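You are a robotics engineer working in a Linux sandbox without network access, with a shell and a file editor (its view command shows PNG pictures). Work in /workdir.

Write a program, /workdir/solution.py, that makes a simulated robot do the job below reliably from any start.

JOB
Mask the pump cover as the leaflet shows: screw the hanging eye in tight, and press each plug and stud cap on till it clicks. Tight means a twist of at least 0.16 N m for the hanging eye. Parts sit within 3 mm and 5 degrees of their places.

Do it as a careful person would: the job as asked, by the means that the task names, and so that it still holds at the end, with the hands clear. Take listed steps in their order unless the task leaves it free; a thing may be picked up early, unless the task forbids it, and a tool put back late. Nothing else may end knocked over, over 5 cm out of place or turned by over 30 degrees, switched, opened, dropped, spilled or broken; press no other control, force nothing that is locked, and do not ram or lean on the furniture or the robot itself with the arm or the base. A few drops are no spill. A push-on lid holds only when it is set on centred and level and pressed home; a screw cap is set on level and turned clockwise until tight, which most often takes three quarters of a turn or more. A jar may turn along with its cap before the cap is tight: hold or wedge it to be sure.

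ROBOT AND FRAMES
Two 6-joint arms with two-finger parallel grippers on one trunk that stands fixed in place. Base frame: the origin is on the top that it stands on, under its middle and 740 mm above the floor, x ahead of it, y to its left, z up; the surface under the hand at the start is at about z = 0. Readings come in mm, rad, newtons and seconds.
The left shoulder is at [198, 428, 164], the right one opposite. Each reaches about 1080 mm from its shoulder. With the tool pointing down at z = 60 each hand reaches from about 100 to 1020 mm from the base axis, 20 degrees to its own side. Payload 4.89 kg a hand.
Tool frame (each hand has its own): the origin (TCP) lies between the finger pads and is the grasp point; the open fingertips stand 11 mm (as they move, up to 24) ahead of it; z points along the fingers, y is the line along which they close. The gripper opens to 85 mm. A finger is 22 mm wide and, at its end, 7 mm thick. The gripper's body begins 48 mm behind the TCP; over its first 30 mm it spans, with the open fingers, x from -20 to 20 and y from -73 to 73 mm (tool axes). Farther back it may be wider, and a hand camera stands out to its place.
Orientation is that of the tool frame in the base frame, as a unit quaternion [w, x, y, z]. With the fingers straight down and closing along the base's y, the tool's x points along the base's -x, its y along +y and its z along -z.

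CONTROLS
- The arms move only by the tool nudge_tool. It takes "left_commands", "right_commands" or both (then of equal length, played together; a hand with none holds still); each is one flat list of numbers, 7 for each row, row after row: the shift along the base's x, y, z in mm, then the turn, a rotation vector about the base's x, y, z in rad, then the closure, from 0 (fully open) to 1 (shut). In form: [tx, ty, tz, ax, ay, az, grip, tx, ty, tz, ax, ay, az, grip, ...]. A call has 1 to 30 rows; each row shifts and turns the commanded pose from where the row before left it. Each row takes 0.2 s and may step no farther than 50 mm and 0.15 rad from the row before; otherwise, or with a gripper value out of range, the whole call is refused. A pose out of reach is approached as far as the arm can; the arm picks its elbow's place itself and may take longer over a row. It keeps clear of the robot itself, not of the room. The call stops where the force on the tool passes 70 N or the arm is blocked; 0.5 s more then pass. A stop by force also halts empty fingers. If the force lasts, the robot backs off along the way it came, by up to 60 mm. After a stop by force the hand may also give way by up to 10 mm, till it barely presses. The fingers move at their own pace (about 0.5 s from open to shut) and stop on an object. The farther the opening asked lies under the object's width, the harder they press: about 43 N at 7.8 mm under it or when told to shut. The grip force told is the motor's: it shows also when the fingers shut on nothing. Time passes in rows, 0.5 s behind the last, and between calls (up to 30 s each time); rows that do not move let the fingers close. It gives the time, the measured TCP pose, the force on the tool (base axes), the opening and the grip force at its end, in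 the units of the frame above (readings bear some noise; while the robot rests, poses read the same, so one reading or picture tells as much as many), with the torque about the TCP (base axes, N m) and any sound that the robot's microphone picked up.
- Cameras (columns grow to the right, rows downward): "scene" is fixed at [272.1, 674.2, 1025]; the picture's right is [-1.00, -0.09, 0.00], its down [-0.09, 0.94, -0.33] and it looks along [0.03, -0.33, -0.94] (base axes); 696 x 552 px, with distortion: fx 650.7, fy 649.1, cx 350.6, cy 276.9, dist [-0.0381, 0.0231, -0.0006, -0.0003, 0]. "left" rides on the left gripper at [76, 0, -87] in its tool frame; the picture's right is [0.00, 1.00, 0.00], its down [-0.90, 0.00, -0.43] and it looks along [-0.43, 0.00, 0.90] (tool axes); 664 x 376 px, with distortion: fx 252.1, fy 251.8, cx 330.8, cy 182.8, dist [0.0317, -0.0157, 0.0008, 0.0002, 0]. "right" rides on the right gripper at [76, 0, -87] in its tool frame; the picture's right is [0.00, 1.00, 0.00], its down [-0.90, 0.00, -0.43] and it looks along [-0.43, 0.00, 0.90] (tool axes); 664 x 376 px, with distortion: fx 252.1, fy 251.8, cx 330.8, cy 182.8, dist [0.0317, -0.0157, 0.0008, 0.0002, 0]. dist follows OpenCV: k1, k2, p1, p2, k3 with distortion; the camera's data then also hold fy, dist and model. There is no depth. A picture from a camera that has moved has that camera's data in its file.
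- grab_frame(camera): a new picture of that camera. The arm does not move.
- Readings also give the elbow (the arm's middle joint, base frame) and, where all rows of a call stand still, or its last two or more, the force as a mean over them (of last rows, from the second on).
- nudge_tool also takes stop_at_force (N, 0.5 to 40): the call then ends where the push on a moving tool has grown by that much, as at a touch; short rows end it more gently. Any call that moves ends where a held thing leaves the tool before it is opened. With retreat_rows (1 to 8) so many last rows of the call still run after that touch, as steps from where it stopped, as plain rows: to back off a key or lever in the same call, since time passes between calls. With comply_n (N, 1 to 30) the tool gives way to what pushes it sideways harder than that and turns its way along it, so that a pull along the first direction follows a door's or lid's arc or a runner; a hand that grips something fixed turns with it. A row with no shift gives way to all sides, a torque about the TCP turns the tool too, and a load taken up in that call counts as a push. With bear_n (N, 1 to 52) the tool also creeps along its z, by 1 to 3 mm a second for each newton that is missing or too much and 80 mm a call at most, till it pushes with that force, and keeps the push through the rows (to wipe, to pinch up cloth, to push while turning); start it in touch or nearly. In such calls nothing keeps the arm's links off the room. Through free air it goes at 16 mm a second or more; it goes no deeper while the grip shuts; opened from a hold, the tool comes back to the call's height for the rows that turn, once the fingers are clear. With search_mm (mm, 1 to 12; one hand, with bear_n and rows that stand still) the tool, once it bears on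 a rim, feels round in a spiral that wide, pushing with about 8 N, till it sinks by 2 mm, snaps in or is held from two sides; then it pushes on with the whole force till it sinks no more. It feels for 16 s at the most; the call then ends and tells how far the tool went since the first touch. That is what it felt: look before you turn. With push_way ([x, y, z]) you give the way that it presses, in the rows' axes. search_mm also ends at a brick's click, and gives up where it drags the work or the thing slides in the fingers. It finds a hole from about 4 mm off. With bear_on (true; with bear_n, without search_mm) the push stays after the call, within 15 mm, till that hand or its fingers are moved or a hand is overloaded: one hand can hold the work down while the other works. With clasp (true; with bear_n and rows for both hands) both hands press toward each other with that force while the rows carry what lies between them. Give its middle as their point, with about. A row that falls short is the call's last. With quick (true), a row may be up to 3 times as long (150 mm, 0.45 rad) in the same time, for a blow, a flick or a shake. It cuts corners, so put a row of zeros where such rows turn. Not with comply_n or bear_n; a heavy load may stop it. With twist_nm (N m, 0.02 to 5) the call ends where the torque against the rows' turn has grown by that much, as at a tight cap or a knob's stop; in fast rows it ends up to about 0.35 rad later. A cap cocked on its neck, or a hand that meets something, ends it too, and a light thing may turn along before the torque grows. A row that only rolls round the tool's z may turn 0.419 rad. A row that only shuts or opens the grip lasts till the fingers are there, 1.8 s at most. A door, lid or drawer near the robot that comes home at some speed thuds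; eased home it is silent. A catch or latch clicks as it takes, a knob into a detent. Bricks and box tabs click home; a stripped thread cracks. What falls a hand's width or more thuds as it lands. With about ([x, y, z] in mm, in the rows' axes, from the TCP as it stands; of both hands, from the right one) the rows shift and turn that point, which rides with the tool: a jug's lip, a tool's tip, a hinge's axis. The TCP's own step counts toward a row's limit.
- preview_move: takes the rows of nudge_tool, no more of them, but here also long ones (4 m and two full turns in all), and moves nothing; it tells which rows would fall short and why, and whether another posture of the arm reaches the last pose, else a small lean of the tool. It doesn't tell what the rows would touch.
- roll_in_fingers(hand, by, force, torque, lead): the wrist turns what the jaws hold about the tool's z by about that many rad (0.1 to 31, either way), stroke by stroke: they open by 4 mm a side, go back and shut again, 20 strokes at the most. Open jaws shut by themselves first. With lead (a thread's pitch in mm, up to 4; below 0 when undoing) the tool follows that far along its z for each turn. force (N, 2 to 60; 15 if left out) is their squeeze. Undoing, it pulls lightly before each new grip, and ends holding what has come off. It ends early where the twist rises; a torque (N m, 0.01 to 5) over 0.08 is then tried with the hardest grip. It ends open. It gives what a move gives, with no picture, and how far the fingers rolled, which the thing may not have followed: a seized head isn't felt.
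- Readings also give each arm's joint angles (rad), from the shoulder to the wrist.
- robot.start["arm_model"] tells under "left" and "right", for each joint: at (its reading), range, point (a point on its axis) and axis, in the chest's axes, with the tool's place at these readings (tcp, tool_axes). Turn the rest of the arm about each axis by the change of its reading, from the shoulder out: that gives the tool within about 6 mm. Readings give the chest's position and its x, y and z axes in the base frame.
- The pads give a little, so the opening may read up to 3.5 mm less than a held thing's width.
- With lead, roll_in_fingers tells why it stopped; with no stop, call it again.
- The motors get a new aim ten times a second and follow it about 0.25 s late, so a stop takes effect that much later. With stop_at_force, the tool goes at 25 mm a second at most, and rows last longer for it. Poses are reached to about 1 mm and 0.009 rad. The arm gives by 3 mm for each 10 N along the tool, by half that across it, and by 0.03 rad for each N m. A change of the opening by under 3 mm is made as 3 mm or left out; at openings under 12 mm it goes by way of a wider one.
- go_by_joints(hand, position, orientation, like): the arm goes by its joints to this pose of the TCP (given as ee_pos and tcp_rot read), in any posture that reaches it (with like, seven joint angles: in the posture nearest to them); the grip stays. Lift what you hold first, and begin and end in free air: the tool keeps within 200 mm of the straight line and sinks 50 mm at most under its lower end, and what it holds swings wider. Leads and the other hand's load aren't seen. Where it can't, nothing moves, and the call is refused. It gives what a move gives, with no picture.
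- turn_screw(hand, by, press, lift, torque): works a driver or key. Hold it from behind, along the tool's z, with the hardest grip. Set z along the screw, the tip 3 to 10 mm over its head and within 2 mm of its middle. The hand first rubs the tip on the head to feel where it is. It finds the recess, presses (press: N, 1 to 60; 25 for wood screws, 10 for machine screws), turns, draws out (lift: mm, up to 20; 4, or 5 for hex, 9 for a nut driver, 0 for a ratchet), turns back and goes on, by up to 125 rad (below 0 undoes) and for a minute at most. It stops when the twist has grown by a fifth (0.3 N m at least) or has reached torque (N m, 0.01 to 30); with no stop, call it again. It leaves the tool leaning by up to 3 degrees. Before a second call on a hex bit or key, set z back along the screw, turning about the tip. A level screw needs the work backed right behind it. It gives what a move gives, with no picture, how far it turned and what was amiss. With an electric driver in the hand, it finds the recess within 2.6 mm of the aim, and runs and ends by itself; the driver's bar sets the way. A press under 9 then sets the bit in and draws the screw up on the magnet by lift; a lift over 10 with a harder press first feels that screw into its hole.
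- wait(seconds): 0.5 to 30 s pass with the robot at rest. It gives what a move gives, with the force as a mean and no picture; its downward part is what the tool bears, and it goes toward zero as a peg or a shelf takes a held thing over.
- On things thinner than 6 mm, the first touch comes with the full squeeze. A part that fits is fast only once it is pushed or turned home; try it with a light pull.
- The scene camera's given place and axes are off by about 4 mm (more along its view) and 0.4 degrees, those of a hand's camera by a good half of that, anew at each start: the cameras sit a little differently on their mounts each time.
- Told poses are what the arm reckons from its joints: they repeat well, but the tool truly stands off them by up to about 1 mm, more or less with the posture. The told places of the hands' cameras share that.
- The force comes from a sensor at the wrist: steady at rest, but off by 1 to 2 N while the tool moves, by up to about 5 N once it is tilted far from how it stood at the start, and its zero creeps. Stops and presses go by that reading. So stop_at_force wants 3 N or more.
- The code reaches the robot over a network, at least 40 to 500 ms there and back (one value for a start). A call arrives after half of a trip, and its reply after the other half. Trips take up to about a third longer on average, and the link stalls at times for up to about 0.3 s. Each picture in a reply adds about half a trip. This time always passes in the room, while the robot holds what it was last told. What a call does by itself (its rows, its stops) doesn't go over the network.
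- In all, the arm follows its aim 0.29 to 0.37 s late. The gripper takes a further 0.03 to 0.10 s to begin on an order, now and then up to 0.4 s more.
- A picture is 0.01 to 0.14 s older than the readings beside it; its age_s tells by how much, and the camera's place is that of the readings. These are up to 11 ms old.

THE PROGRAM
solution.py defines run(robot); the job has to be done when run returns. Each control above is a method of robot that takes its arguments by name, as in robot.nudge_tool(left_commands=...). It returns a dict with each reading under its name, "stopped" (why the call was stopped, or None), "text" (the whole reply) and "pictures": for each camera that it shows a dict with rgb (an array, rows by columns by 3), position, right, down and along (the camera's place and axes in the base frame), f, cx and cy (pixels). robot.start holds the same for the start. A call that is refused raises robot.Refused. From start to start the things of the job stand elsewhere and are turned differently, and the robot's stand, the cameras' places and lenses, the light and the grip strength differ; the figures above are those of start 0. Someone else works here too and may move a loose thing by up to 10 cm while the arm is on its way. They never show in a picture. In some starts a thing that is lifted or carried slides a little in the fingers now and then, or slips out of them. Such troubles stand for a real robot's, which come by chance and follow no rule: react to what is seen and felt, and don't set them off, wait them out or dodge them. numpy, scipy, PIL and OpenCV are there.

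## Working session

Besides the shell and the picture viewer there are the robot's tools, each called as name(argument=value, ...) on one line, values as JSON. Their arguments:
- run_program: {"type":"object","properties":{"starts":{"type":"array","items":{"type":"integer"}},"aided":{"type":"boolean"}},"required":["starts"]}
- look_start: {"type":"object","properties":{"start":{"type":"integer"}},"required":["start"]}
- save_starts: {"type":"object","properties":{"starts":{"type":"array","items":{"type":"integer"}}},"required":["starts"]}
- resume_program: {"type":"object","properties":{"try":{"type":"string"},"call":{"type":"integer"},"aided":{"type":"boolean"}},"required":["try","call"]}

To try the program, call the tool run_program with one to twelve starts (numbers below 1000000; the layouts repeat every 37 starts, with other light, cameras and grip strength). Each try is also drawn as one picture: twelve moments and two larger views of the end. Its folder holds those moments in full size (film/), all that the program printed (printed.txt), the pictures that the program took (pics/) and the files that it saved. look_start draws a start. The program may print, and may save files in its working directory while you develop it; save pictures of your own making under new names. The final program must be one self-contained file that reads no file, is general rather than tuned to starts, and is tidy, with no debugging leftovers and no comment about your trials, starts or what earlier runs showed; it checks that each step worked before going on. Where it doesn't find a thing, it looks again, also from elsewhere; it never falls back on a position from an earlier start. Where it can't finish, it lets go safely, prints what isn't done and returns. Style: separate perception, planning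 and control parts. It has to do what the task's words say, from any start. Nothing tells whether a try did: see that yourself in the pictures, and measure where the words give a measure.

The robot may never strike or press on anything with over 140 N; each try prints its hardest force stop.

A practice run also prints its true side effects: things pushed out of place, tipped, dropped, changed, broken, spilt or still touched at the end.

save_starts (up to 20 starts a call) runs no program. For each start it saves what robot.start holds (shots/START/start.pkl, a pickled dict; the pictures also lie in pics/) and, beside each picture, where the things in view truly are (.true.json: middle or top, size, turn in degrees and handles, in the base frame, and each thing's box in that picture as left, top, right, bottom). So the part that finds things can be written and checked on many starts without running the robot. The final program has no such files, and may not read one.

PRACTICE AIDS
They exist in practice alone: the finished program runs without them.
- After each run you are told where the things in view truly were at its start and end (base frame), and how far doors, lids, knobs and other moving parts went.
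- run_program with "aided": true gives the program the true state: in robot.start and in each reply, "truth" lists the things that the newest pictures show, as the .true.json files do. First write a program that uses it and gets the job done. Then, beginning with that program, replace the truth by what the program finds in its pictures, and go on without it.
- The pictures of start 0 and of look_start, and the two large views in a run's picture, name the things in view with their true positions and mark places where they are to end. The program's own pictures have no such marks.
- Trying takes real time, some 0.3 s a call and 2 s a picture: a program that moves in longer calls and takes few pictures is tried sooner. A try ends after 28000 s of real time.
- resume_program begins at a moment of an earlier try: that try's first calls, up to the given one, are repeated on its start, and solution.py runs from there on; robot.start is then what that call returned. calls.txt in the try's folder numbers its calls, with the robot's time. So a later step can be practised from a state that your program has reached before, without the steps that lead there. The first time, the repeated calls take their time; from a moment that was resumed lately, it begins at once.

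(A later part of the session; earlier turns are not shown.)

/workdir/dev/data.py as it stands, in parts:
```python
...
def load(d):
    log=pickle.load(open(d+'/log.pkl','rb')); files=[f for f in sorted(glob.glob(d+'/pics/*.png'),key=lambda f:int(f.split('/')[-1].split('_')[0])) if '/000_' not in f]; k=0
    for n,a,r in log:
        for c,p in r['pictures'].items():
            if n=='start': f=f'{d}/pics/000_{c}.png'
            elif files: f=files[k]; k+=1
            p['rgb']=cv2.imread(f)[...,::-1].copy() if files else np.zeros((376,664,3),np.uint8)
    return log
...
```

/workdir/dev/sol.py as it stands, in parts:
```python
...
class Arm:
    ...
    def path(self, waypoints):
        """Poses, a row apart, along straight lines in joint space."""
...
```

```bash
cd /workdir && cat dev/src/40_arm.py dev/src/44_worker.py
```

```text
# ======================================================================================
# Control: one arm
# ======================================================================================

class Link:
    """The line to the robot; keeps its newest readings, and notes when a click is heard."""

    def __init__(self, robot):
        self.robot, self.reading, self.clicked = robot, robot.start, False

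    def ask(self, control, **arguments):
        try:
            reply = getattr(self.robot, control)(**arguments)
        except self.robot.Refused as refusal:
            raise Failure(f"{control} was refused: {refusal}") from refusal
        self.clicked |= any(line.startswith("heard") and ("snap" in line or "click" in line) for line in reply["text"].splitlines())
        return reply

    def call(self, control, **arguments):
        self.reading = self.ask(control, **arguments)
        return self.reading


class Arm:
    """Moves of one arm. Rows are steps from the commanded pose; aim follows that pose, guided by the readings."""
    STEP, TURN_STEP, MOST_ROWS = 45.0, 0.13, 30

    def __init__(self, link, side):
        self.link, self.side = link, side
        self.chain = Chain(side, link.robot.start)
        self.mount = Mount()
        self.aim, self.asked = self.pose, FULL_OPENING

    def _read(self, name):
        return np.array(self.link.reading[f"{self.side}_{name}"], float)

    @property
    def pose(self):
        return Pose(self._read("ee_pos"), Rotation.from_quat(np.roll(self._read("tcp_rot"), -1)).as_matrix())

    @property
    def joints(self):
        return np.delete(self._read("joint angles"), 2)

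    @property
    def force(self):
        return self._read("ft_force")

    def twist_about(self, axis):
        """The torque on the tool about the upright line through a point, in N m."""
        return float(self._read("moment")[2] + np.cross(self.pose.p - axis, self.force)[2] / 1000)

    @property
    def opening(self):
        return float(self._read("gripper_width"))

    def look(self):
        picture = self.link.ask("grab_frame", camera=self.side)["pictures"][self.side]
        return View(picture, self.mount, self.pose, self.opening, self.chain.solids(self.joints)[:4])

    def _rows(self, steps):
        closure = np.clip(1 - self.asked / FULL_OPENING, 0, 1)
        return {f"{self.side}_commands": [float(x) for step in steps for x in (*step, closure)]}

    def _steps(self, poses):
        return [(*(b.p - a.p), *turn_vector(b.R @ a.R.T)) for a, b in zip([self.aim, *poses], poses)]

    def send(self, steps, **options):
        """Plays steps (shift, turn); tells whether a touch or a twist that the options ask for has ended them."""
        for first in range(0, len(steps), self.MOST_ROWS):
            rows = np.array(steps[first:first + self.MOST_ROWS], float)
            reply = self.link.call("nudge_tool", **self._rows(rows), **options)
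            stop = reply["stopped"] or ("out of reach" if "out of reach" in reply["text"] else None)
            for row in rows:
                self.aim = Pose(self.aim.p + row[:3], turn(row[3:]) @ self.aim.R)
            if stop or "bear_n" in options:
                self.aim = self.pose
            if stop and "left the tool" in stop:
                raise Failure("the part slipped out of the fingers")
            if stop and (not options or stop == "out of reach"):
                raise Failure(f"a move fell short: {stop}")
            if stop:
                return True
        return False

    def through(self, poses, **options):
        """Goes through poses; tells whether a touch has ended that. Only in free air do the readings correct the aim."""
        touched = self.send(self._steps(poses), **options)
        if not options:
            way, swing = self.aim.gap(self.pose)
            self.aim = self.aim.toward(self.pose, 1.0 if way > 1.6 or swing > 0.03 else 0.25)
        return touched

    def glide(self, goal, step=STEP, **options):
        """Goes straight to a pose; tells whether a touch or a twist has ended that."""
        way, swing = self.aim.gap(goal)
        count = int(max(way / step, swing / self.TURN_STEP)) + 1
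        return self.through([self.aim.toward(goal, (k + 1) / count) for k in range(count)], **options)

    def swing(self, axis, angle, shift=np.zeros(3), **options):
        """Turns about the upright line through a point, and shifts evenly meanwhile; tells whether a twist has ended that."""
        shares = np.linspace(0, 1, int(abs(angle) / self.TURN_STEP) + 2)[1:]
        poses = [Pose(axis + share * shift, turn(UP * share * angle)) @ self.aim.shifted(-axis) for share in shares]
        return self.send(self._steps(poses), **options)

    def path(self, waypoints):
        """Poses, a row apart, along straight lines in joint space."""
        poses = []
        for a, b in zip(waypoints, waypoints[1:]):
            tools = self.chain.frames(np.linspace(a, b, 200))[0]
            swings = Rotation.from_matrix(tools.R[1:] @ np.swapaxes(tools.R[:-1], 1, 2)).magnitude()
            effort = np.cumsum(np.maximum.reduce([norm(np.diff(tools.p, axis=0), axis=1) / self.STEP, swings / self.TURN_STEP,
                                                  np.full(199, np.abs(b - a).max() / 199 / 0.2)]) + 1e-9)
            count = int(effort[-1]) + 1
            shares = np.interp(np.arange(1, count + 1) / count * effort[-1], effort, np.arange(1, 200) / 199)
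            poses += [self.chain.pose(a + share * (b - a)) for share in shares]
        return poses

    def can_follow(self, path, then=()):
        """Whether the robot says that it can go along a path, and then on to further poses."""
        samples = [path[k] for k in np.unique(np.linspace(0, len(path) - 1, self.MOST_ROWS - len(then)).round().astype(int))]
        return "every row is in reach" in self.link.ask("preview_move", **self._rows(self._steps(samples + list(then))))["text"]

    def feel_for_hole(self, width):
        """Bears down lightly and circles, till what the fingers hold sinks in."""
        self.send([np.zeros(6)], bear_n=5, search_mm=width, push_way=[0, 0, -1])

    def set_opening(self, opening):
        self.asked = opening
        self.send([np.zeros(6)])

    def rest(self):
        """Stands still for a moment, which steadies the readings of force and twist."""
        self.link.call("wait", seconds=0.5)


# ======================================================================================
# Control: what one arm does at the bench
# ======================================================================================

class Worker:
    MOST_PUSH = 52.0        # N
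    TIGHT = 0.23            # N m, a good margin over the 0.16 that is asked

    def __init__(self, arm, other, scene, planner):
        self.arm, self.other, self.scene, self.planner, self.chain = arm, other, scene, planner, arm.chain
        self.held = None    # the part in the fingers, with its pose in the tool frame
        self.width = 0.0    # of that part between the pads
        self.grasp = None   # with which it was taken

    # ---- getting about ----

    def space(self, opening):
        low = self.scene.strip(Scene.FRONT, Scene.WALL, 25)
        return Space(self.chain, self.scene.solids() + self.other.chain.solids(self.other.joints) + [low], opening, self.held)

    def travel(self, joints, opening=FULL_OPENING, then=()):
        """Goes to a posture, if there is a way, and tells that. Empty fingers take the given opening meanwhile."""
        if not self.held:
            self.arm.asked = opening
        for waypoints in islice(self.space(self.width if self.held else opening).routes(self.arm.joints, joints), 5):
            path = self.arm.path(waypoints)
            if self.arm.can_follow(path, then):
                self.arm.through(path)
                return True
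        return False

    def hover_over(self, plan, beyond=0.0):
        """Brings the hand over the tool pose of a move that plan gives, if it can go on to there and that far beyond; else plans anew."""
        for _ in range(8):
            move = plan()
            hover = move.tool.shifted(move.way * HOVER)
            with self.planner.trying(move.tool):
                if self.travel(self.chain.joints(hover), move.opening, [move.tool.shifted(-beyond * move.way), hover]):
                    return move
            self.planner.failed.append(move.tool)
        raise Failure("no free way for the arm")

    def back_off(self, way=UP, distance=HOVER):
        """Takes the hand out of the work along a way or, if the arm cannot follow that, up toward where there is most room."""
        arm = self.arm
        ends = Pose.row([arm.aim.shifted(distance * line) for line in unit(UP + 0.8 * heading(around(8)))])
        room = self.space(arm.opening).room(self.chain.joints(ends))
        for end in [arm.aim.shifted(distance * way)] + [ends[k] for k in np.argsort(-room)]:
            if arm.can_follow([arm.aim.toward(end, share) for share in (1 / 3, 2 / 3, 1)]):
                arm.glide(end, step=8)
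                return
        raise Failure("the hand cannot get away")

    def park(self):
        if not self.travel(self.planner.parking[self.chain]):
            raise Failure("no free way to park the arm")

    def views_from(self, postures):
        """Pictures from those of the postures that can be reached."""
        views = []
        for joints in postures:
            try:
                views += [self.arm.look()] if self.travel(joints) else []
            except Failure:
                self.withdraw()
        if len(views) < min(2, len(postures)):
            raise Failure("the camera cannot be brought into place")
        return views

    def views_of(self, target, count=3, distance=175, variety=0.0):
        return self.views_from(viewpoints(self.space(FULL_OPENING), self.arm.joints, target, distance, count, variety))

    def views_down(self, places, way):
        """Pictures straight down from the places, with their upper edge toward way."""
        axes = pointing_down(azimuth_of(way), CAMERA_SLANT)
        return self.views_from([self.chain.joints(camera_pose(place, axes)) for place in places])

    def withdraw(self):
        """Gets the hand out of the work after a failure; a part that it still holds is laid down."""
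        arm = self.arm
        arm.rest()
        if self.held and arm.opening < 4:
            self.scene.lose(self.held.kind, arm.pose.p)
            self.held = None
        if not self.held and arm.asked < arm.opening + 2:
            arm.set_opening(min(arm.opening + RELEASE, FULL_OPENING))
        if arm.pose.p[2] < 120:
            self.back_off(UP, HOVER if arm.pose.p[2] < 90 else HOVER / 2)
        if self.held:
            self.lay()

    # ---- taking and placing ----

    def pick(self, part):
        """Takes a part up; tells whether it can go straight to its seat as it is held."""
        arm = self.arm
        grasp = self.hover_over(lambda: self.planner.taking([part], [self.chain])[2])
        with self.planner.trying(grasp.tool):
            if not still_there(arm.look(), part, self.scene.hiders()):
                raise Failure(f"the {part.kind.name} has moved")
            if arm.glide(grasp.tool, step=5, stop_at_force=6) and arm.pose.gap(grasp.tool)[0] > 2:
                raise Failure("the fingers met something on their way down")
            arm.set_opening(0)
            if arm.opening < 5:
                raise Failure(f"the fingers missed the {part.kind.name}")
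        self.scene.loose.remove(part)
        x, _, z = grasp.tool.local(arm.pose.p)
        self.held = replace(grasp.held, pose=grasp.held.pose.shifted([-x, 0, -z]))
        self.width, self.grasp = max(grasp.width, arm.opening), grasp
        self.back_off(grasp.way)
        if arm.opening < 4:
            raise Failure("the part slipped out of the fingers")
        return grasp.direct

    def let_go(self, way=UP):
        """Opens the fingers and takes them away; gives the part as it is left."""
        arm = self.arm
        part, self.held = replace(self.held, pose=arm.pose @ self.held.pose, likeness=1.0), None
        self.scene.loose.append(part)
        arm.set_opening(min(self.width + RELEASE, FULL_OPENING))
        self.back_off(way)
        return part

    def lay(self):
        """Lays the part in hand on the bench; if there is no better place, then back where it was."""
        self.planner.failed.append(self.grasp.tool)
        placing = self.hover_over(lambda: self.planner.laying(self.chain, self.held, self.width, self.arm.pose.p) or self.grasp)
        self.arm.glide(placing.tool.shifted(placing.way * 12), step=5, stop_at_force=6)
        self.arm.glide(placing.tool.shifted(placing.way * 0.3), step=1.5, stop_at_force=4)
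        self.let_go(placing.way)

    def stand_in_seat(self):
        """Stands the part in hand in a free seat and lets go; gives (seat, part)."""
        arm, scene, gripped = self.arm, self.scene, self.arm.opening
        placing = self.hover_over(lambda: self.planner.seating(self.chain, self.held, self.width))
        if abs(arm.opening - gripped) > 1.3:
            raise Failure("the part has slid in the fingers")
        seat, on_cover = placing.seat, scene.cover.inverse() @ placing.tool
        scene.refit_cover([arm.look()], [replace(self.held, pose=arm.pose @ self.held.pose)])
        goal = scene.cover @ on_cover
        if arm.glide(goal.shifted(UP * (seat.entry + 5)), step=4, stop_at_force=6) or not self.lead_in(goal, seat):
            self.planner.failed.append(placing.tool)
            raise Failure(f"the {seat.kind.name} does not go into its seat")
        return seat, self.let_go()

    def lead_in(self, goal, seat):
        """Lowers the part gently into its seat; tells whether it is in.

        A plug or cap that meets the rim is slid about till it sinks in. The eye would twist out of the pads
        that way, so it is lifted and tried at place after place along a spiral.
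        """
        arm = self.arm

        def entered():
            offset = arm.pose.p - goal.p
            return seat.entry - offset[2] > 3.5 and norm(offset[:2]) < 4.5

        arm.glide(goal, step=0.8, stop_at_force=4)
        if seat is not EYE_SEAT and not entered():
            arm.feel_for_hole(4)
        for count in range(1, 30):
            if seat is not EYE_SEAT or entered():
                break
            tried = goal.shifted(0.55 * np.sqrt(count + 1) * heading(2.4 * count))
            arm.through([Pose(at_height(place, arm.pose.p[2] + 3), goal.R) for place in (arm.aim.p, arm.aim.p, tried.p)])
            arm.glide(tried, step=0.8, stop_at_force=4)
        return entered()

    # ---- fastening ----

    def press(self, part):
        """Presses on a standing part with the shut fingertips, ever harder and giving way sideways, till it clicks."""
        arm = self.arm
        tool = self.hover_over(lambda: self.planner.pressing(part, [self.chain])[1], GIVE).tool
        with self.planner.trying(tool):
            arm.glide(tool.shifted(UP * 9), step=5, stop_at_force=6)
            arm.rest()
            idle = arm.force
            if not arm.glide(tool.shifted(-4 * UP), step=0.8, stop_at_force=4):
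                raise Failure("the fingertips found nothing to press")
            for _ in range(10):
                push = arm.force - idle
                if arm.link.clicked or push[2] > self.MOST_PUSH or arm.pose.p[2] < tool.p[2] - 8:
                    break
                arm.send([(*np.clip(0.04 * push[:2], -0.2, 0.2), -0.8, 0, 0, 0)] * 3)
            self.back_off()
            if not arm.link.clicked:
                raise Failure(f"the {part.kind.name} did not click")

    def screw(self, eye):
        """Turns the standing eye stroke by stroke till it is tight."""
        arm, axis, ring = self.arm, eye.pose.p, azimuth_of(eye.pose.R[:, 0])
        sweep = self.hover_over(lambda: self.planner.sweep(eye, [self.chain])[1])
        with self.planner.trying(sweep.tool):
            for count in range(int(7 * 2 * np.pi / sweep.stroke)):
                start = sweep.end + (ring + np.pi / 2 - sweep.end - 0.05) % sweep.stroke + 0.05
                tool = turning_pose(axis, start, sweep.tilt, by_rim=abs(np.cos(start - ring)) > 0.7)
                ready = tool if count else tool.shifted(UP * HOVER)
                back = (start - azimuth_of(arm.aim.R[:, 0]) + 0.5) % (2 * np.pi) - 0.5
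                arm.swing(axis, back, ready.p - axis - turn(UP * back) @ (arm.aim.p - axis))
                arm.through([ready])
                if ready is not tool and arm.glide(tool, step=3, stop_at_force=6):
                    raise Failure("the fingers met something on their way to the eye")
                tight, pull = self.stroke(axis, start - sweep.end, sweep.end)
                if tight:
                    self.back_off()
                    return
                ring += azimuth_of(arm.pose.R[:, 0]) - start
                axis = axis + np.clip(0.05 * pull, -0.7, 0.7)
            raise Failure("the eye does not get tight")

    def stroke(self, axis, angle, end):
        """Grips the eye, turns it clockwise to the azimuth end, in small steps once it resists, and lets go.

        Gives whether it is tight, and the force with which it pulled on the hand.
        """
        arm = self.arm

        def twist():
            arm.rest()
            return arm.twist_about(axis)

        idle = twist()
        arm.set_opening(0)
        if arm.opening < 4:
            raise Failure("the eye is not in its seat")
        arm.swing(axis, -0.05)
        snug = twist() - idle > 0.1 or arm.swing(axis, 0.05 - angle, -UP * THREAD_PITCH * angle / (2 * np.pi), twist_nm=0.1)
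        borne = twist() - idle
        for _ in range(30 if snug or borne > 0.1 else 0):
            if borne >= self.TIGHT or np.sin(azimuth_of(arm.pose.R[:, 0]) - end) < -0.1:
                break
            arm.swing(axis, -np.clip(0.7 * (self.TIGHT - borne), 0.02, 0.1))
            borne = twist() - idle
        force = arm.force
        arm.set_opening(EYE_OPENING)
        relief = borne + idle - twist()     # unlike the reading itself, this does not change with the hand's turn
        return borne >= self.TIGHT and relief > self.TIGHT - 0.04, force - arm.force
```

```bash
cd /workdir && cat dev/src/50_job.py; cat dev/x_probe68.py; cat tmp/d9.py; cat dev/build.py; cat dev/x_record.py
```

```text
# ======================================================================================
# The job
# ======================================================================================

class Job:
    ATTEMPTS = 14       # for each part

    def __init__(self, robot):
        self.link, self.scene = Link(robot), Scene(robot.start)
        arms = [Arm(self.link, side) for side in (self.scene.near_side, self.scene.far_side)]
        self.planner = Planner(self.scene, [arm.chain for arm in arms], lambda chain: arms[chain is arms[1].chain].joints)
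        self.near, self.far = (Worker(arm, other, self.scene, self.planner) for arm, other in (arms, arms[::-1]))
        self.worker, self.surveys = self.near, 0

    def run(self):
        self.far.arm.glide(self.far.arm.aim.shifted(UP * max(400 - self.far.arm.pose.p[2], 0)), step=15)
        self.far.park()
        for _ in range(3):
            for kind in (EYE, *COLOURED):
                while self.scene.free_seats(kind):
                    self.persist(self.fit_next, kind)
            self.persist(self.check_all)
            if len(self.scene.fitted) == len(SEATS):
                return
        raise Failure("parts do not stay in their seats")

    def persist(self, step, *arguments):
        """Repeats a step till it says that it is done; after a failure the hand first withdraws."""
        trouble, stuck = Failure("the step does not come to an end"), False
        for _ in range(self.ATTEMPTS):
            try:
                if stuck:
                    self.worker.withdraw()
                    stuck = False
                if step(*arguments):
                    return
            except Failure as failure:
                trouble, stuck = failure, True
        raise trouble

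    def use(self, chain):
        """Parks the working arm and takes the other one, if need be."""
        if chain is not self.worker.chain:
            self.worker.park()
            self.worker = self.near if chain is self.near.chain else self.far
            if self.scene.whole:
                self.calibrate([])

    def chains(self):
        """Both arms, the working one first."""
        return [self.worker.chain, self.worker.other.chain]

    # ---- looking ----

    def survey(self):
        """Looks the whole bench over; each time from other places."""
        scene, shift = self.scene, (0, 70, -70)[self.surveys % 3]
        scene.whole, self.surveys = False, self.surveys + 1
        self.use(self.near.chain)
        row = scene.place(np.linspace(680, 110, 5) + shift, np.array([30, 70, 20, 70, 50]), 400)
        views = self.worker.views_down(row, -scene.back)
        scene.spot_cover(views)
        others = self.worker.views_down(scene.place(np.array([230, 560]) + shift, np.array([80, 80]), 400), scene.back)
        scene.spot_leaflet(views + others)
        views = self.calibrate(views) + others
        scene.spot_leaflet(views)
        scene.spot_holders(views)
        scene.review(views)
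        scene.whole = True

    def calibrate(self, views):
        """Measures the cover, and the working arm's camera with it; gives all views used."""
        views = views + self.worker.views_of(self.scene.cover.p + 30 * UP, 4 if views else 5, 200, variety=0.4)
        fit = calibrate(views, self.scene.cover, solids_of(self.scene.fitted.values()))
        if fit.support < 0.3:
            self.scene.whole = False
            raise Failure("the cover cannot be made out")
        self.scene.move_cover(fit.pose)
        return views

    def inspect(self, part):
        """Looks at a part from close by, and follows it if it has been moved; gives it as it is now."""
        scene, kind = self.scene, part.kind
        for _ in range(3):
            aim = part.pose.p
            views = self.worker.views_of(aim)
            scene.loose.remove(part)
            scene.review(views, aim)
            part = min(scene.loose_of(kind), key=lambda other: norm(other.pose.p - aim) - 300 * other.likeness * (kind is EYE), default=None)
            if part is None or norm(part.pose.p - aim) > 130:
                break
            if norm(part.pose.p - aim) < 25:
                if kind is not EYE or part.clear:
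                    return part
                scene.loose.remove(part)
                break
        raise Failure(f"the {kind.name} is not where it was seen")

    def look_at_seat(self, seat):
        """The part as it stands in its seat; None if it does not."""
        views = self.worker.views_of(seated_pose(self.scene.cover, seat, seat.depth).p, 3 if seat.kind is EYE else 2)
        self.scene.refit_cover(views)
        return self.scene.standing_part(views, seat)

    def check_all(self):
        """Looks whether every part is still home, in doubt from close by; those that are not count as loose again."""
        scene = self.scene
        views = self.worker.views_of(scene.cover.p + 40 * UP, 4, 230)
        scene.refit_cover(views)
        for seat in list(scene.fitted):
            if not (scene.is_home(seat, scene.standing_part(views, seat)) or scene.is_home(seat, self.look_at_seat(seat))):
                scene.loose.append(scene.fitted.pop(seat))
        return True

    # ---- doing ----

    def fit_next(self, kind):
        """Takes one more part of a kind a stage on; tells whether it is home."""
        scene = self.scene
        if not scene.whole or not scene.loose_of(kind):
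            self.survey()
        parts = sorted(scene.loose_of(kind), key=lambda part: -part.likeness)[:1 if kind is EYE else None]
        if not parts:
            raise Failure(f"no {kind.name} is to be seen")
        for part in parts:
            if not part.support:
                self.inspect(part)
                return False
            if scene.seat_under(part):
                return self.fasten(scene.seat_under(part), part)
        try:
            chain, part, _ = self.planner.taking(parts, self.chains())
        except Failure:
            scene.doubt(parts)
            self.planner.failed.clear()
            raise
        self.use(chain)
        part = self.inspect(part)
        if scene.seat_under(part):
            return False
        if self.worker.pick(part):
            return self.fasten(*self.worker.stand_in_seat())
        self.worker.lay()
        return False

    def fasten(self, seat, part):
        """Screws or presses home a part that stands in its seat."""
        scene = self.scene
        seen = self.look_at_seat(seat)
        scene.loose.remove(part)
        if seen is None:
            scene.lose(seat.kind, part.pose.p)
            raise Failure(f"the {seat.kind.name} does not stand in its seat")
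        part = scene.aligned(seat, seen, seat.depth)
        scene.loose.append(part)
        if seat is EYE_SEAT:
            scene.doubt([part])     # in case the screwing fails
            self.use(self.planner.sweep(part, self.chains())[0])
            self.worker.screw(part)
            seen = self.look_at_seat(seat)
            if not scene.is_home(seat, seen):
                raise Failure("the eye is not down on its boss")
        elif not self.link.clicked:     # a light fit may have snapped home as it was led in
            self.use(self.planner.pressing(part, self.chains())[0])
            self.worker.press(part)
        scene.loose = [other for other in scene.loose if other is not part and other.kind is not EYE]
        scene.fitted[seat] = scene.aligned(seat, seen, seat.depth + seat.travel)
        self.link.clicked = False
        return True

    def finish(self):
        """Leaves the hands empty and clear of the work, and tells what is not done."""
        try:
            self.persist(lambda: self.worker.withdraw() or True)
        except Failure as failure:
            print(f"The hand could not withdraw: {failure}.")
        for kind in (EYE, *COLOURED):
            if self.scene.free_seats(kind):
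                print(f"Not done: {len(self.scene.free_seats(kind))} x {kind.name}.")


def run(robot):
    job = Job(robot)
    try:
        job.run()
    except Failure as failure:
        print(f"Giving up: {failure}.")
    job.finish()

import pickle
def run(robot):
    link=Link(robot)
    class A(Arm):
        def __init__(s,link,side): s.link,s.side=link,side; s.aim=s.pose; s.asked=40
    arm=A(link,'right'); rng=np.random.default_rng(0); out=[]
    base=np.array([60,420,0.])
    for k in range(500):
        way=heading(rad(-108)+rng.uniform(-.2,.5)); p=base+way*rng.uniform(105,165)+UP*rng.uniform(20,90)
        R=turn(np.cross(UP,heading(azimuth_of(way)+rng.uniform(-1.2,1.2)))*rng.uniform(0,.9))@pointing_down(rng.uniform(0,2*np.pi))
        arm.asked=rng.choice([0,26,40,60]); T=Pose(p,R)
        txt=link.ask('preview_move',**arm._rows(arm._steps([Pose(base+way*220+UP*150,R),T.shifted(way*50),T])))['text']
        out.append((p,R,arm.asked,txt))
    pickle.dump(out,open('probe.pkl','wb')); print(sum('every row' in o[3] for o in out))
import sys,re; sys.path.insert(0,'/workdir/dev')
from ana import *
from collections import Counter
np.set_printoptions(precision=1,suppress=True,linewidth=200)
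out=pickle.load(open('runs/033_start68/probe.pkl','rb'))
print(Counter(re.sub(r'short by.*','',o[3])[:110] for o in out).most_common(9))
R=Run('032_68'); L,Rt=Chain('left',R.start),Chain('right',R.start); S=L.solids(np.delete(R.reading(453)['left_joint angles'],2))
rows=[]
for p,A,w,t in out:
    ok='every row' in t
    if not ok and 'row 3 (' not in t: continue
    T=Pose(p,A); m=re.search(r'short by ([\d.]+) mm and ([\d.]+)',t)
    rooms=[Space(Rt,[replace(s,margin=0)],w).hand_room(Pose.row([T]),99.)[0] for s in S[:3]]
    ax=[norm(T(-z*UP)[:2]-[60,420]) for z in (-15,50,100,150,240)]
    rows.append([ok,float(m[1]) if m else 0,w,p[2],np.degrees(np.arccos(-A[2,2])),*rooms,*ax])
rows=np.array(rows); np.save('tmp/rows.npy',rows); mn=rows[:,5:8].min(1)
for lo in range(-10,90,10):
    g=(mn>=lo)&(mn<lo+10); print(lo,g.sum(),rows[g,0].sum())
print(rows[rows[:,0]==1][np.argsort(mn[rows[:,0]==1])[:14]]); print(rows[rows[:,0]==0][np.argsort(-mn[rows[:,0]==0])[:14]])
import sys,glob
src=''.join(open(f).read() for f in sorted(glob.glob('/workdir/dev/src/*.py')))
open('/workdir/dev/sol.py','w').write(src)
for extra in sys.argv[1:]: src+='\n'+open('/workdir/dev/'+extra).read()
open('/workdir/solution.py','w').write(src.rstrip()+'\n')

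import pickle as _pickle, time as _time, functools as _ft
np.set_printoptions(precision=1,suppress=True,linewidth=200)
_LOG=[]; _TR=[]
class _Recorder:
    def __init__(s, robot):
        s._r=robot; s.start=robot.start; s.Refused=robot.Refused; s.log=_LOG; _LOG.append(('start',{},s._strip(robot.start)))
    @staticmethod
    def _strip(r):
        r=dict(r); r['pictures']={k:{a:b for a,b in v.items() if a!='rgb'} for k,v in r.get('pictures',{}).items()}; return r
    def __getattr__(s, name):
        def call(**a):
            r=getattr(s._r,name)(**a); s.log.append((name,a,s._strip(r))); return r
        return call
def _t(*a): _TR.append(f'[{len(_LOG)-1}] '+' '.join(str(x) for x in a))
def _deg(x): return f'{np.degrees(x):.0f}'
def _d(x):
    if isinstance(x,Part): return f'<{x.kind.colour} {x.pose.p} az{_deg(azimuth_of(x.pose.axis))} el{_deg(np.arcsin(np.clip(x.pose.axis[2],-1,1)))} s{x.support:.2f} l{x.likeness:.2f}>'
    if isinstance(x,Grasp): return f'{"direct" if x.direct else "relay"} tilt{_deg(np.arccos(-x.tool.R[2,2].clip(-1,1))*np.sign(x.tool.R[2,0]))} slant{_deg(slant_of(x.held))} w{x.width:.0f}/{x.opening:.0f} m{x.merit:.1f}'+('' if x.way[2]>.999 else ' axial')
    if isinstance(x,Placing): return f'{x.tool.p} m{x.merit:.1f} lean{_deg(np.arccos(-x.tool.R[2,2].clip(-1,1))*np.sign(x.tool.R[2,0]))}'+(f' seat{SEATS.index(x.seat)}' if x.seat else '')
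    if isinstance(x,Sweep): return f'tilt{_deg(x.tilt)} end{_deg(x.end)} stroke{_deg(x.stroke)} m{x.merit:.1f}'
    if isinstance(x,Fit): return f'{x.pose.p} yaw{np.degrees(azimuth_of(x.pose.R[:,0])):.2f} s{x.support:.2f} n{x.seen}'
    if isinstance(x,Pose): return f'{x.p}'
    if isinstance(x,Chain): return x.side
    if isinstance(x,Seat): return f'seat{SEATS.index(x)}'
    if isinstance(x,tuple): return ' '.join(map(_d,x))
    return str(x)
_OBJ=[]
def _wrap(owner,name,show=lambda a,r:_d(r),keep=None):
    f=getattr(owner,name) if owner else globals()[name]
    def g(*a,**k):
        c=_time.process_time()
        try: r=f(*a,**k)
        except Failure as e:
            if not hasattr(e,'told'): e.told=1; _t('!!',name,e)
            raise
        c=_time.process_time()-c
        if show: _t(name,show(a,r),f'({c:.0f}s)' if c>3 else '')
        if keep: _OBJ.append((name,len(_LOG)-1,keep(a,r)))
        return r
    setattr(owner,name,g) if owner else globals().__setitem__(name,g)
_pp=lambda P:(P.p,P.R)
_wrap(None,'calibrate',lambda a,r:_d(r)+f' mount{a[0][0].mount.step[:3]}',lambda a,r:(_pp(r.pose),a[0][0].mount.step.copy()))
_wrap(None,'fit_cover',lambda a,r:f'd{r.pose.p-a[1].p} {np.degrees(r.pose.gap(a[1])[1]):.2f} s{r.support:.2f} n{r.seen}')
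_wrap(Scene,'review',lambda a,r:' '.join(map(_d,a[0].loose)) if len(a)<3 else '')
_wrap(Scene,'standing_part',lambda a,r:_d(r)+(f' d{r.pose.p-seated_pose(a[0].cover,a[2],a[2].depth).p}' if r else ''),lambda a,r:(SEATS.index(a[2]),_pp(a[0].cover)))
for _n in ('taking','laying','seating','pressing','sweep'): _wrap(Planner,_n)
for _n in ('press','screw','lay'): _wrap(Worker,_n)
_wrap(Worker,'pick',lambda a,r:f'w{a[0].arm.opening}',lambda a,r:(a[1].kind.name,_pp(a[1].pose),_pp(a[0].grasp.tool)))
_wrap(Worker,'lead_in',lambda a,r:f'{r} off{a[0].arm.pose.p-a[1].p} F{a[0].arm.force}',lambda a,r:(_pp(a[1]),r))
_wrap(Worker,'stroke',lambda a,r:f'{r[0]} pull{r[1]} '+' '.join(f"{x[2][a[0].arm.side+'_moment'][2]:.2f}" for x in _LOG[-4:]))
_wrap(Arm,'feel_for_hole',lambda a,r:f'{a[0].pose.p} '+str(a[0].link.reading['stopped'])[:70])
for _n in ('withdraw','hover_over','back_off','stand_in_seat'): _wrap(Worker,_n,None)
_travel=Worker.travel
def _tv(s,*a,**k):
    r=_travel(s,*a,**k)
    if not r: _t('no way',s.arm.side,s.chain.pose(a[0]).p)
    return r
Worker.travel=_tv
_wrap(Job,'inspect')
for _n in ('fit_next','check_all'): _wrap(Job,_n,None)
_run=run
def run(robot):
    rec=_Recorder(robot); t=_time.time(); c=_time.process_time()
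    try: _run(rec)
    finally:
        _pickle.dump(rec.log,open('log.pkl','wb')); _pickle.dump(_OBJ,open('obj.pkl','wb')); open('trace.txt','w').write('\n'.join(_TR)+'\n')
        print('wall',round(_time.time()-t),'cpu',round(_time.process_time()-c),'calls',len(_LOG),'failures',[l.split('!! ')[1] for l in _TR if '!!' in l])
```

```bash
cd /workdir && export OMP_NUM_THREADS=1 && ls runs/032_start68 runs/033_start68 keep/032_start68 | head -60; cat > tmp/d10.py <<'EOF'
import sys,re; sys.path.insert(0,'/workdir/dev')
from ana import *
from collections import Counter
np.set_printoptions(precision=1,suppress=True,linewidth=200)
out=pickle.load(open('runs/033_start68/probe.pkl','rb'))
print(Counter(re.sub(r'[\d.]+','#',o[3])[:200] for o in out).most_common(9))
EOF
python3 tmp/d10.py; cat dev/ana.py
```

```text
keep/032_start68:
000_left.png
000_right.png
000_scene.png
007_left.png
010_left.png
014_left.png
017_left.png
020_left.png
024_left.png
027_left.png
031_left.png
035_left.png
038_left.png
042_left.png
046_left.png
049_left.png
053_left.png
057_left.png
066_left.png
076_left.png
079_left.png
082_left.png
201_left.png
204_left.png
207_left.png
211_left.png
214_left.png
217_left.png
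220_left.png
228_left.png
236_left.png
239_left.png
255_left.png
258_left.png
261_left.png
264_left.png
272_left.png
280_left.png
283_left.png
299_left.png
302_left.png
305_left.png
309_left.png
316_left.png
325_left.png
328_left.png
344_left.png
347_left.png
350_left.png
353_left.png
360_left.png
371_left.png
374_left.png
387_left.png
390_left.png
394_left.png
397_left.png
404_left.png
414_left.png
[('every row is in reach', 81), ("right hand would fall short: row #, #, # (row #: the arm would meet the robot's body; short by # mm and # rad; another posture of the arm reaches the last pose)", 62), ("right hand would fall short: row # (row #: the arm would meet the robot's body; short by # mm and # rad; no clear posture reaches the last pose from here)", 49), ("right hand would fall short: row #, #, # (row #: the arm would meet the robot's body; short by # mm and # rad; no clear posture reaches the last pose from here; it does with the tool turned by [#, #, ", 45), ("right hand would fall short: row #, #, # (row #: the arm would meet the robot's body; short by # mm and # rad; no clear posture reaches the last pose from here)", 37), ("right hand would fall short: row #, # (row #: the arm would meet the robot's body; short by # mm and # rad; another posture of the arm reaches the last pose)", 30), ('right hand would fall short: row #, #, # (row #: joint # at its end (# is at the shoulder); short by # mm and # rad; no clear posture reaches the last pose from here; it does with the tool turned by [', 23), ("right hand would fall short: row #, #, # (row #: the arm would meet the robot's body; short by # mm and # rad; no clear posture reaches the last pose from here; it does with the tool turned by [#, -#,", 21), ('right hand would fall short: row #, #, # (row #: joint # at its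 end (# is at the shoulder); short by # mm and # rad; another posture of the arm reaches the last pose)', 21)]
from data import *
KINDS={k.name:k for k in (EYE,)+COLOURED}
class Run:
    def __init__(s,d):
        s.d=d=glob.glob(f'/workdir/runs/{d}' if '_' not in d else '/workdir/runs/'+d.replace('_','_start'))[0]; s.log=pickle.load(open(d+'/log.pkl','rb')); s.obj=pickle.load(open(d+'/obj.pkl','rb'))
        fs=[f for f in sorted(glob.glob(d+'/pics/*.png') or glob.glob(d.replace('runs','keep')+'/*.png'),key=lambda f:int(f.split('/')[-1].split('_')[0])) if '/000_' not in f]
        s.files=dict(zip([i for i,(n,a,r) in enumerate(s.log) if n=='grab_frame'],fs)); s.start=s.log[0][2]
    def reading(s,i):
        while 'left_ee_pos' not in s.log[i][2]: i-=1
        return s.log[i][2]
    def tool(s,i,side):
        r=s.reading(i); return Pose(np.array(r[side+'_ee_pos']),Rotation.from_quat(np.roll(r[side+'_tcp_rot'],-1)).as_matrix())
    def view(s,i):
        n,a,r=s.log[i]; side=a['camera']; p=dict(r['pictures'][side]); p['rgb']=cv2.imread(s.files[i])[...,::-1].copy(); m=Mount()
        c=[(j,x) for n,j,x in s.obj if n=='calibrate' and s.log[j][1].get('camera')==side]
        if c: m.step=([x for j,x in c if j<=i] or [c[0][1]])[-1][1]
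        rd=s.reading(i); v=View(p,m,s.tool(i,side),rd[side+'_gripper_width'],Chain(side,s.start).solids(np.delete(rd[side+'_joint angles'],2))[:4]); v.truth=r.get('truth',[]); v.side=side; v.i=i
        return v
    def views(s,a,b): return [s.view(i) for i in s.files if a<=i<=b]
    def of(s,name): return [(i,x) for n,i,x in s.obj if n==name]
def outline(v,kind,P):
    return P((eye_outline(v,P) if kind is EYE else hull_outline(v,P,kind.profile))[0])
def label(im,t):
    im=im.copy(); cv2.putText(im,str(t),(3,14),0,.45,(255,255,0),1); return im
```

look_start(start=68)

```text
time: 0.0
left_ee_pos: [492.2, 574.9, 318.5]
left_tcp_rot: [0.0, 0.0, 1.0, 0.0]
left_ft_force: [0.0, 0.0, 0.0]
left_moment: [0.0, 0.0, 0.0]
left_gripper_width: 85.2
left_grip_force: 0.1
left_joint angles: [-0.641, -0.124, 0.0, 1.758, 1.635, 1.571, -0.641]
left_elbow: [21.9, 383.0, 586.1]
right_ee_pos: [474.5, 4.4, 324.2]
right_tcp_rot: [0.0, 0.0, 1.0, 0.0]
right_ft_force: [0.0, 0.0, 0.0]
right_moment: [0.0, 0.0, 0.0]
right_gripper_width: 85.2
right_grip_force: 0.1
right_joint angles: [0.569, 0.204, 0.0, 1.403, 1.607, 1.571, 0.569]
right_elbow: [128.8, -367.9, 580.0]
chest position: [-0.1, -0.0, 163.8]
chest axes: [[1.0, 0.0, 0.0], [0.0, 1.0, 0.0], [0.0, 0.0, 1.0]]
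pictures: runs/034_start68/pics/000_scene.png, runs/034_start68/pics/000_right.png, runs/034_start68/pics/000_left.png
```

View /workdir/runs/034_start68/pics/000_scene.png

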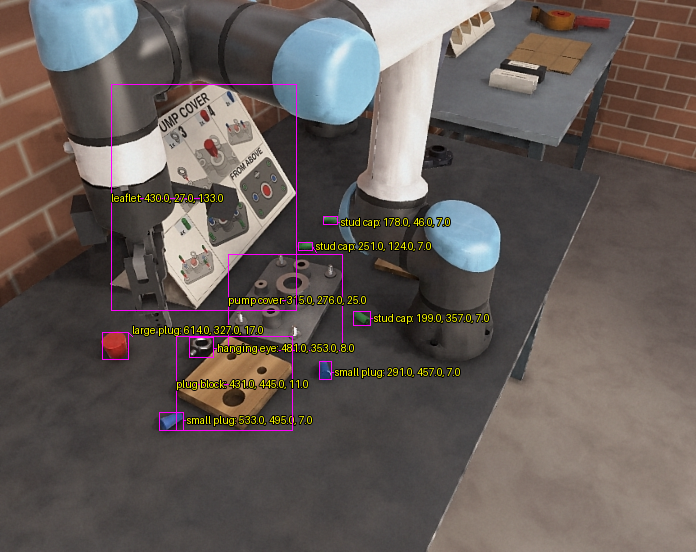

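```bash
cd /workdir && ls keep/032_start68 | tail -22 | tr '\n' ' '; ls runs/032_start68; tail -50 runs/032_start68/trace.txt | cut -c1-220
```

```text
595_right.png 643_right.png 646_right.png 650_right.png 676_right.png 679_right.png 683_right.png 686_right.png 689_right.png 692_right.png 740_right.png 743_right.png 746_right.png 771_right.png 774_right.png 777_right.png 780_right.png 783_right.png 786_right.png 834_right.png 837_right.png 840_right.png calls.txt
film
film.png
log.pkl
obj.pkl
pics
printed.txt
solution.py
trace.txt
[660] taking right <green [ 15.6 288.4   7. ] az37 el0 s0.79 l0.65> relay tilt-39 slant81 w31/43 m8.1 (5s)
[665] no way right [ 21.4 283.9  71.3]
[665] taking right <green [ 15.6 288.4   7. ] az37 el0 s0.79 l0.65> relay tilt39 slant81 w31/43 m8.1 (6s)
[670] no way right [ 21.4 283.9  71.3]
[670] taking right <green [ 15.6 288.4   7. ] az37 el0 s0.79 l0.65> relay tilt-24 slant84 w31/43 m7.9 axial (5s)
[675] no way right [ 32.7 274.9  68.2]
[675] taking right <green [ 15.6 288.4   7. ] az37 el0 s0.79 l0.65> relay tilt24 slant84 w31/43 m7.9 axial (6s)
[680] no way right [ 32.7 274.9  68.2]
[680] !! hover_over no free way for the arm
[684] taking right <green [ 15.6 288.4   7. ] az37 el0 s0.79 l0.65> relay tilt50 slant79 w31/43 m6.8 (6s)
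[693] review  
[693] inspect <green [ 15.4 288.5   7. ] az37 el0 s0.77 l0.65> 
[693] taking right <green [ 15.4 288.5   7. ] az37 el0 s0.77 l0.65> relay tilt50 slant79 w31/43 m6.8 (6s)
[698] no way right [ 23.2 282.4  71.1]
[698] taking right <green [ 15.4 288.5   7. ] az37 el0 s0.77 l0.65> relay tilt-39 slant90 w28/34 m5.9 (4s)
[703] no way right [ 18.5 284.3  71.9]
[703] taking right <green [ 15.4 288.5   7. ] az37 el0 s0.77 l0.65> relay tilt39 slant90 w28/34 m5.9 (5s)
[708] no way right [ 18.5 284.3  71.9]
[708] !! taking no way to take the stud cap
[712] !! taking no way to take the stud cap
[723] review  
[723] inspect <green [ 15.4 288.5   7. ] az37 el0 s0.78 l0.65> 
[723] taking right <green [ 15.4 288.5   7. ] az37 el0 s0.78 l0.65> relay tilt-12 slant90 w28/40 m8.7 axial (7s)
[732] review  
[732] inspect <green [ 15.5 288.5   7. ] az37 el0 s0.77 l0.65> 
[732] taking right <green [ 15.5 288.5   7. ] az37 el0 s0.77 l0.65> relay tilt-12 slant90 w28/40 m8.8 axial (6s)
[737] no way right [ 19.5 283.1  70.6]
[737] taking right <green [ 15.5 288.5   7. ] az37 el0 s0.77 l0.65> relay tilt12 slant90 w28/40 m8.8 axial (5s)
[742] no way right [ 19.5 283.1  70.6]
[742] taking right <green [ 15.5 288.5   7. ] az37 el0 s0.77 l0.65> relay tilt45 slant79 w31/43 m8.1 (6s)
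[747] no way right [ 22.3 283.   70.9]
[747] taking right <green [ 15.5 288.5   7. ] az37 el0 s0.77 l0.65> relay tilt-24 slant90 w28/40 m8.1 (5s)
[752] no way right [ 16.  287.8  73.1]
[752] taking right <green [ 15.5 288.5   7. ] az37 el0 s0.77 l0.65> relay tilt24 slant90 w28/40 m8.1 (6s)
[757] no way right [ 16.  287.8  73.1]
[757] taking right <green [ 15.5 288.5   7. ] az37 el0 s0.77 l0.65> relay tilt-39 slant81 w31/43 m8.1 (6s)
[762] no way right [ 21.2 283.9  71.3]
[762] taking right <green [ 15.5 288.5   7. ] az37 el0 s0.77 l0.65> relay tilt32 slant82 w31/43 m7.9 (5s)
[767] no way right [ 19.9 285.   71.9]
[767] taking right <green [ 15.5 288.5   7. ] az37 el0 s0.77 l0.65> relay tilt-24 slant84 w31/43 m7.9 axial (5s)
[772] no way right [ 32.6 274.9  68.2]
[772] !! hover_over no free way for the arm
[776] taking right <green [ 15.5 288.5   7. ] az37 el0 s0.77 l0.65> relay tilt-39 slant90 w28/34 m5.8 (10s)
[785] review  
[785] inspect <green [ 15.4 288.6   7. ] az37 el0 s0.75 l0.65> 
[785] taking right <green [ 15.4 288.6   7. ] az37 el0 s0.75 l0.65> relay tilt-39 slant90 w28/34 m5.9 (5s)
[790] no way right [ 18.5 284.5  71.9]
[790] taking right <green [ 15.4 288.6   7. ] az37 el0 s0.75 l0.65> relay tilt39 slant90 w28/34 m5.9 (4s)
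[795] no way right [ 18.5 284.5  71.9]
[795] !! taking no way to take the stud cap
```

```bash
cd /workdir && cat tmp/sheet.py; python3 tmp/sheet.py tmp/s.png 2 1 keep/032_start68/{686,689,692,783}_right.png
```

```text
import sys,cv2,numpy as np
# sheet.py out cols scale files...
out,cols,sc=sys.argv[1],int(sys.argv[2]),float(sys.argv[3])
ims=[]
for f in sys.argv[4:]:
    im=cv2.imread(f); im=cv2.resize(im,None,fx=sc,fy=sc,interpolation=cv2.INTER_CUBIC if sc>1 else cv2.INTER_AREA)
    cv2.putText(im,f.split('/')[-1][:-4],(5,15),0,.5,(0,255,255),1); ims.append(im)
h=max(i.shape[0] for i in ims); w=max(i.shape[1] for i in ims)
ims=[np.pad(i,((0,h-i.shape[0]),(0,w-i.shape[1]),(0,0))) for i in ims]
while len(ims)%cols: ims.append(np.zeros_like(ims[0]))
cv2.imwrite(out,np.vstack([np.hstack(ims[r:r+cols]) for r in range(0,len(ims),cols)]))
```

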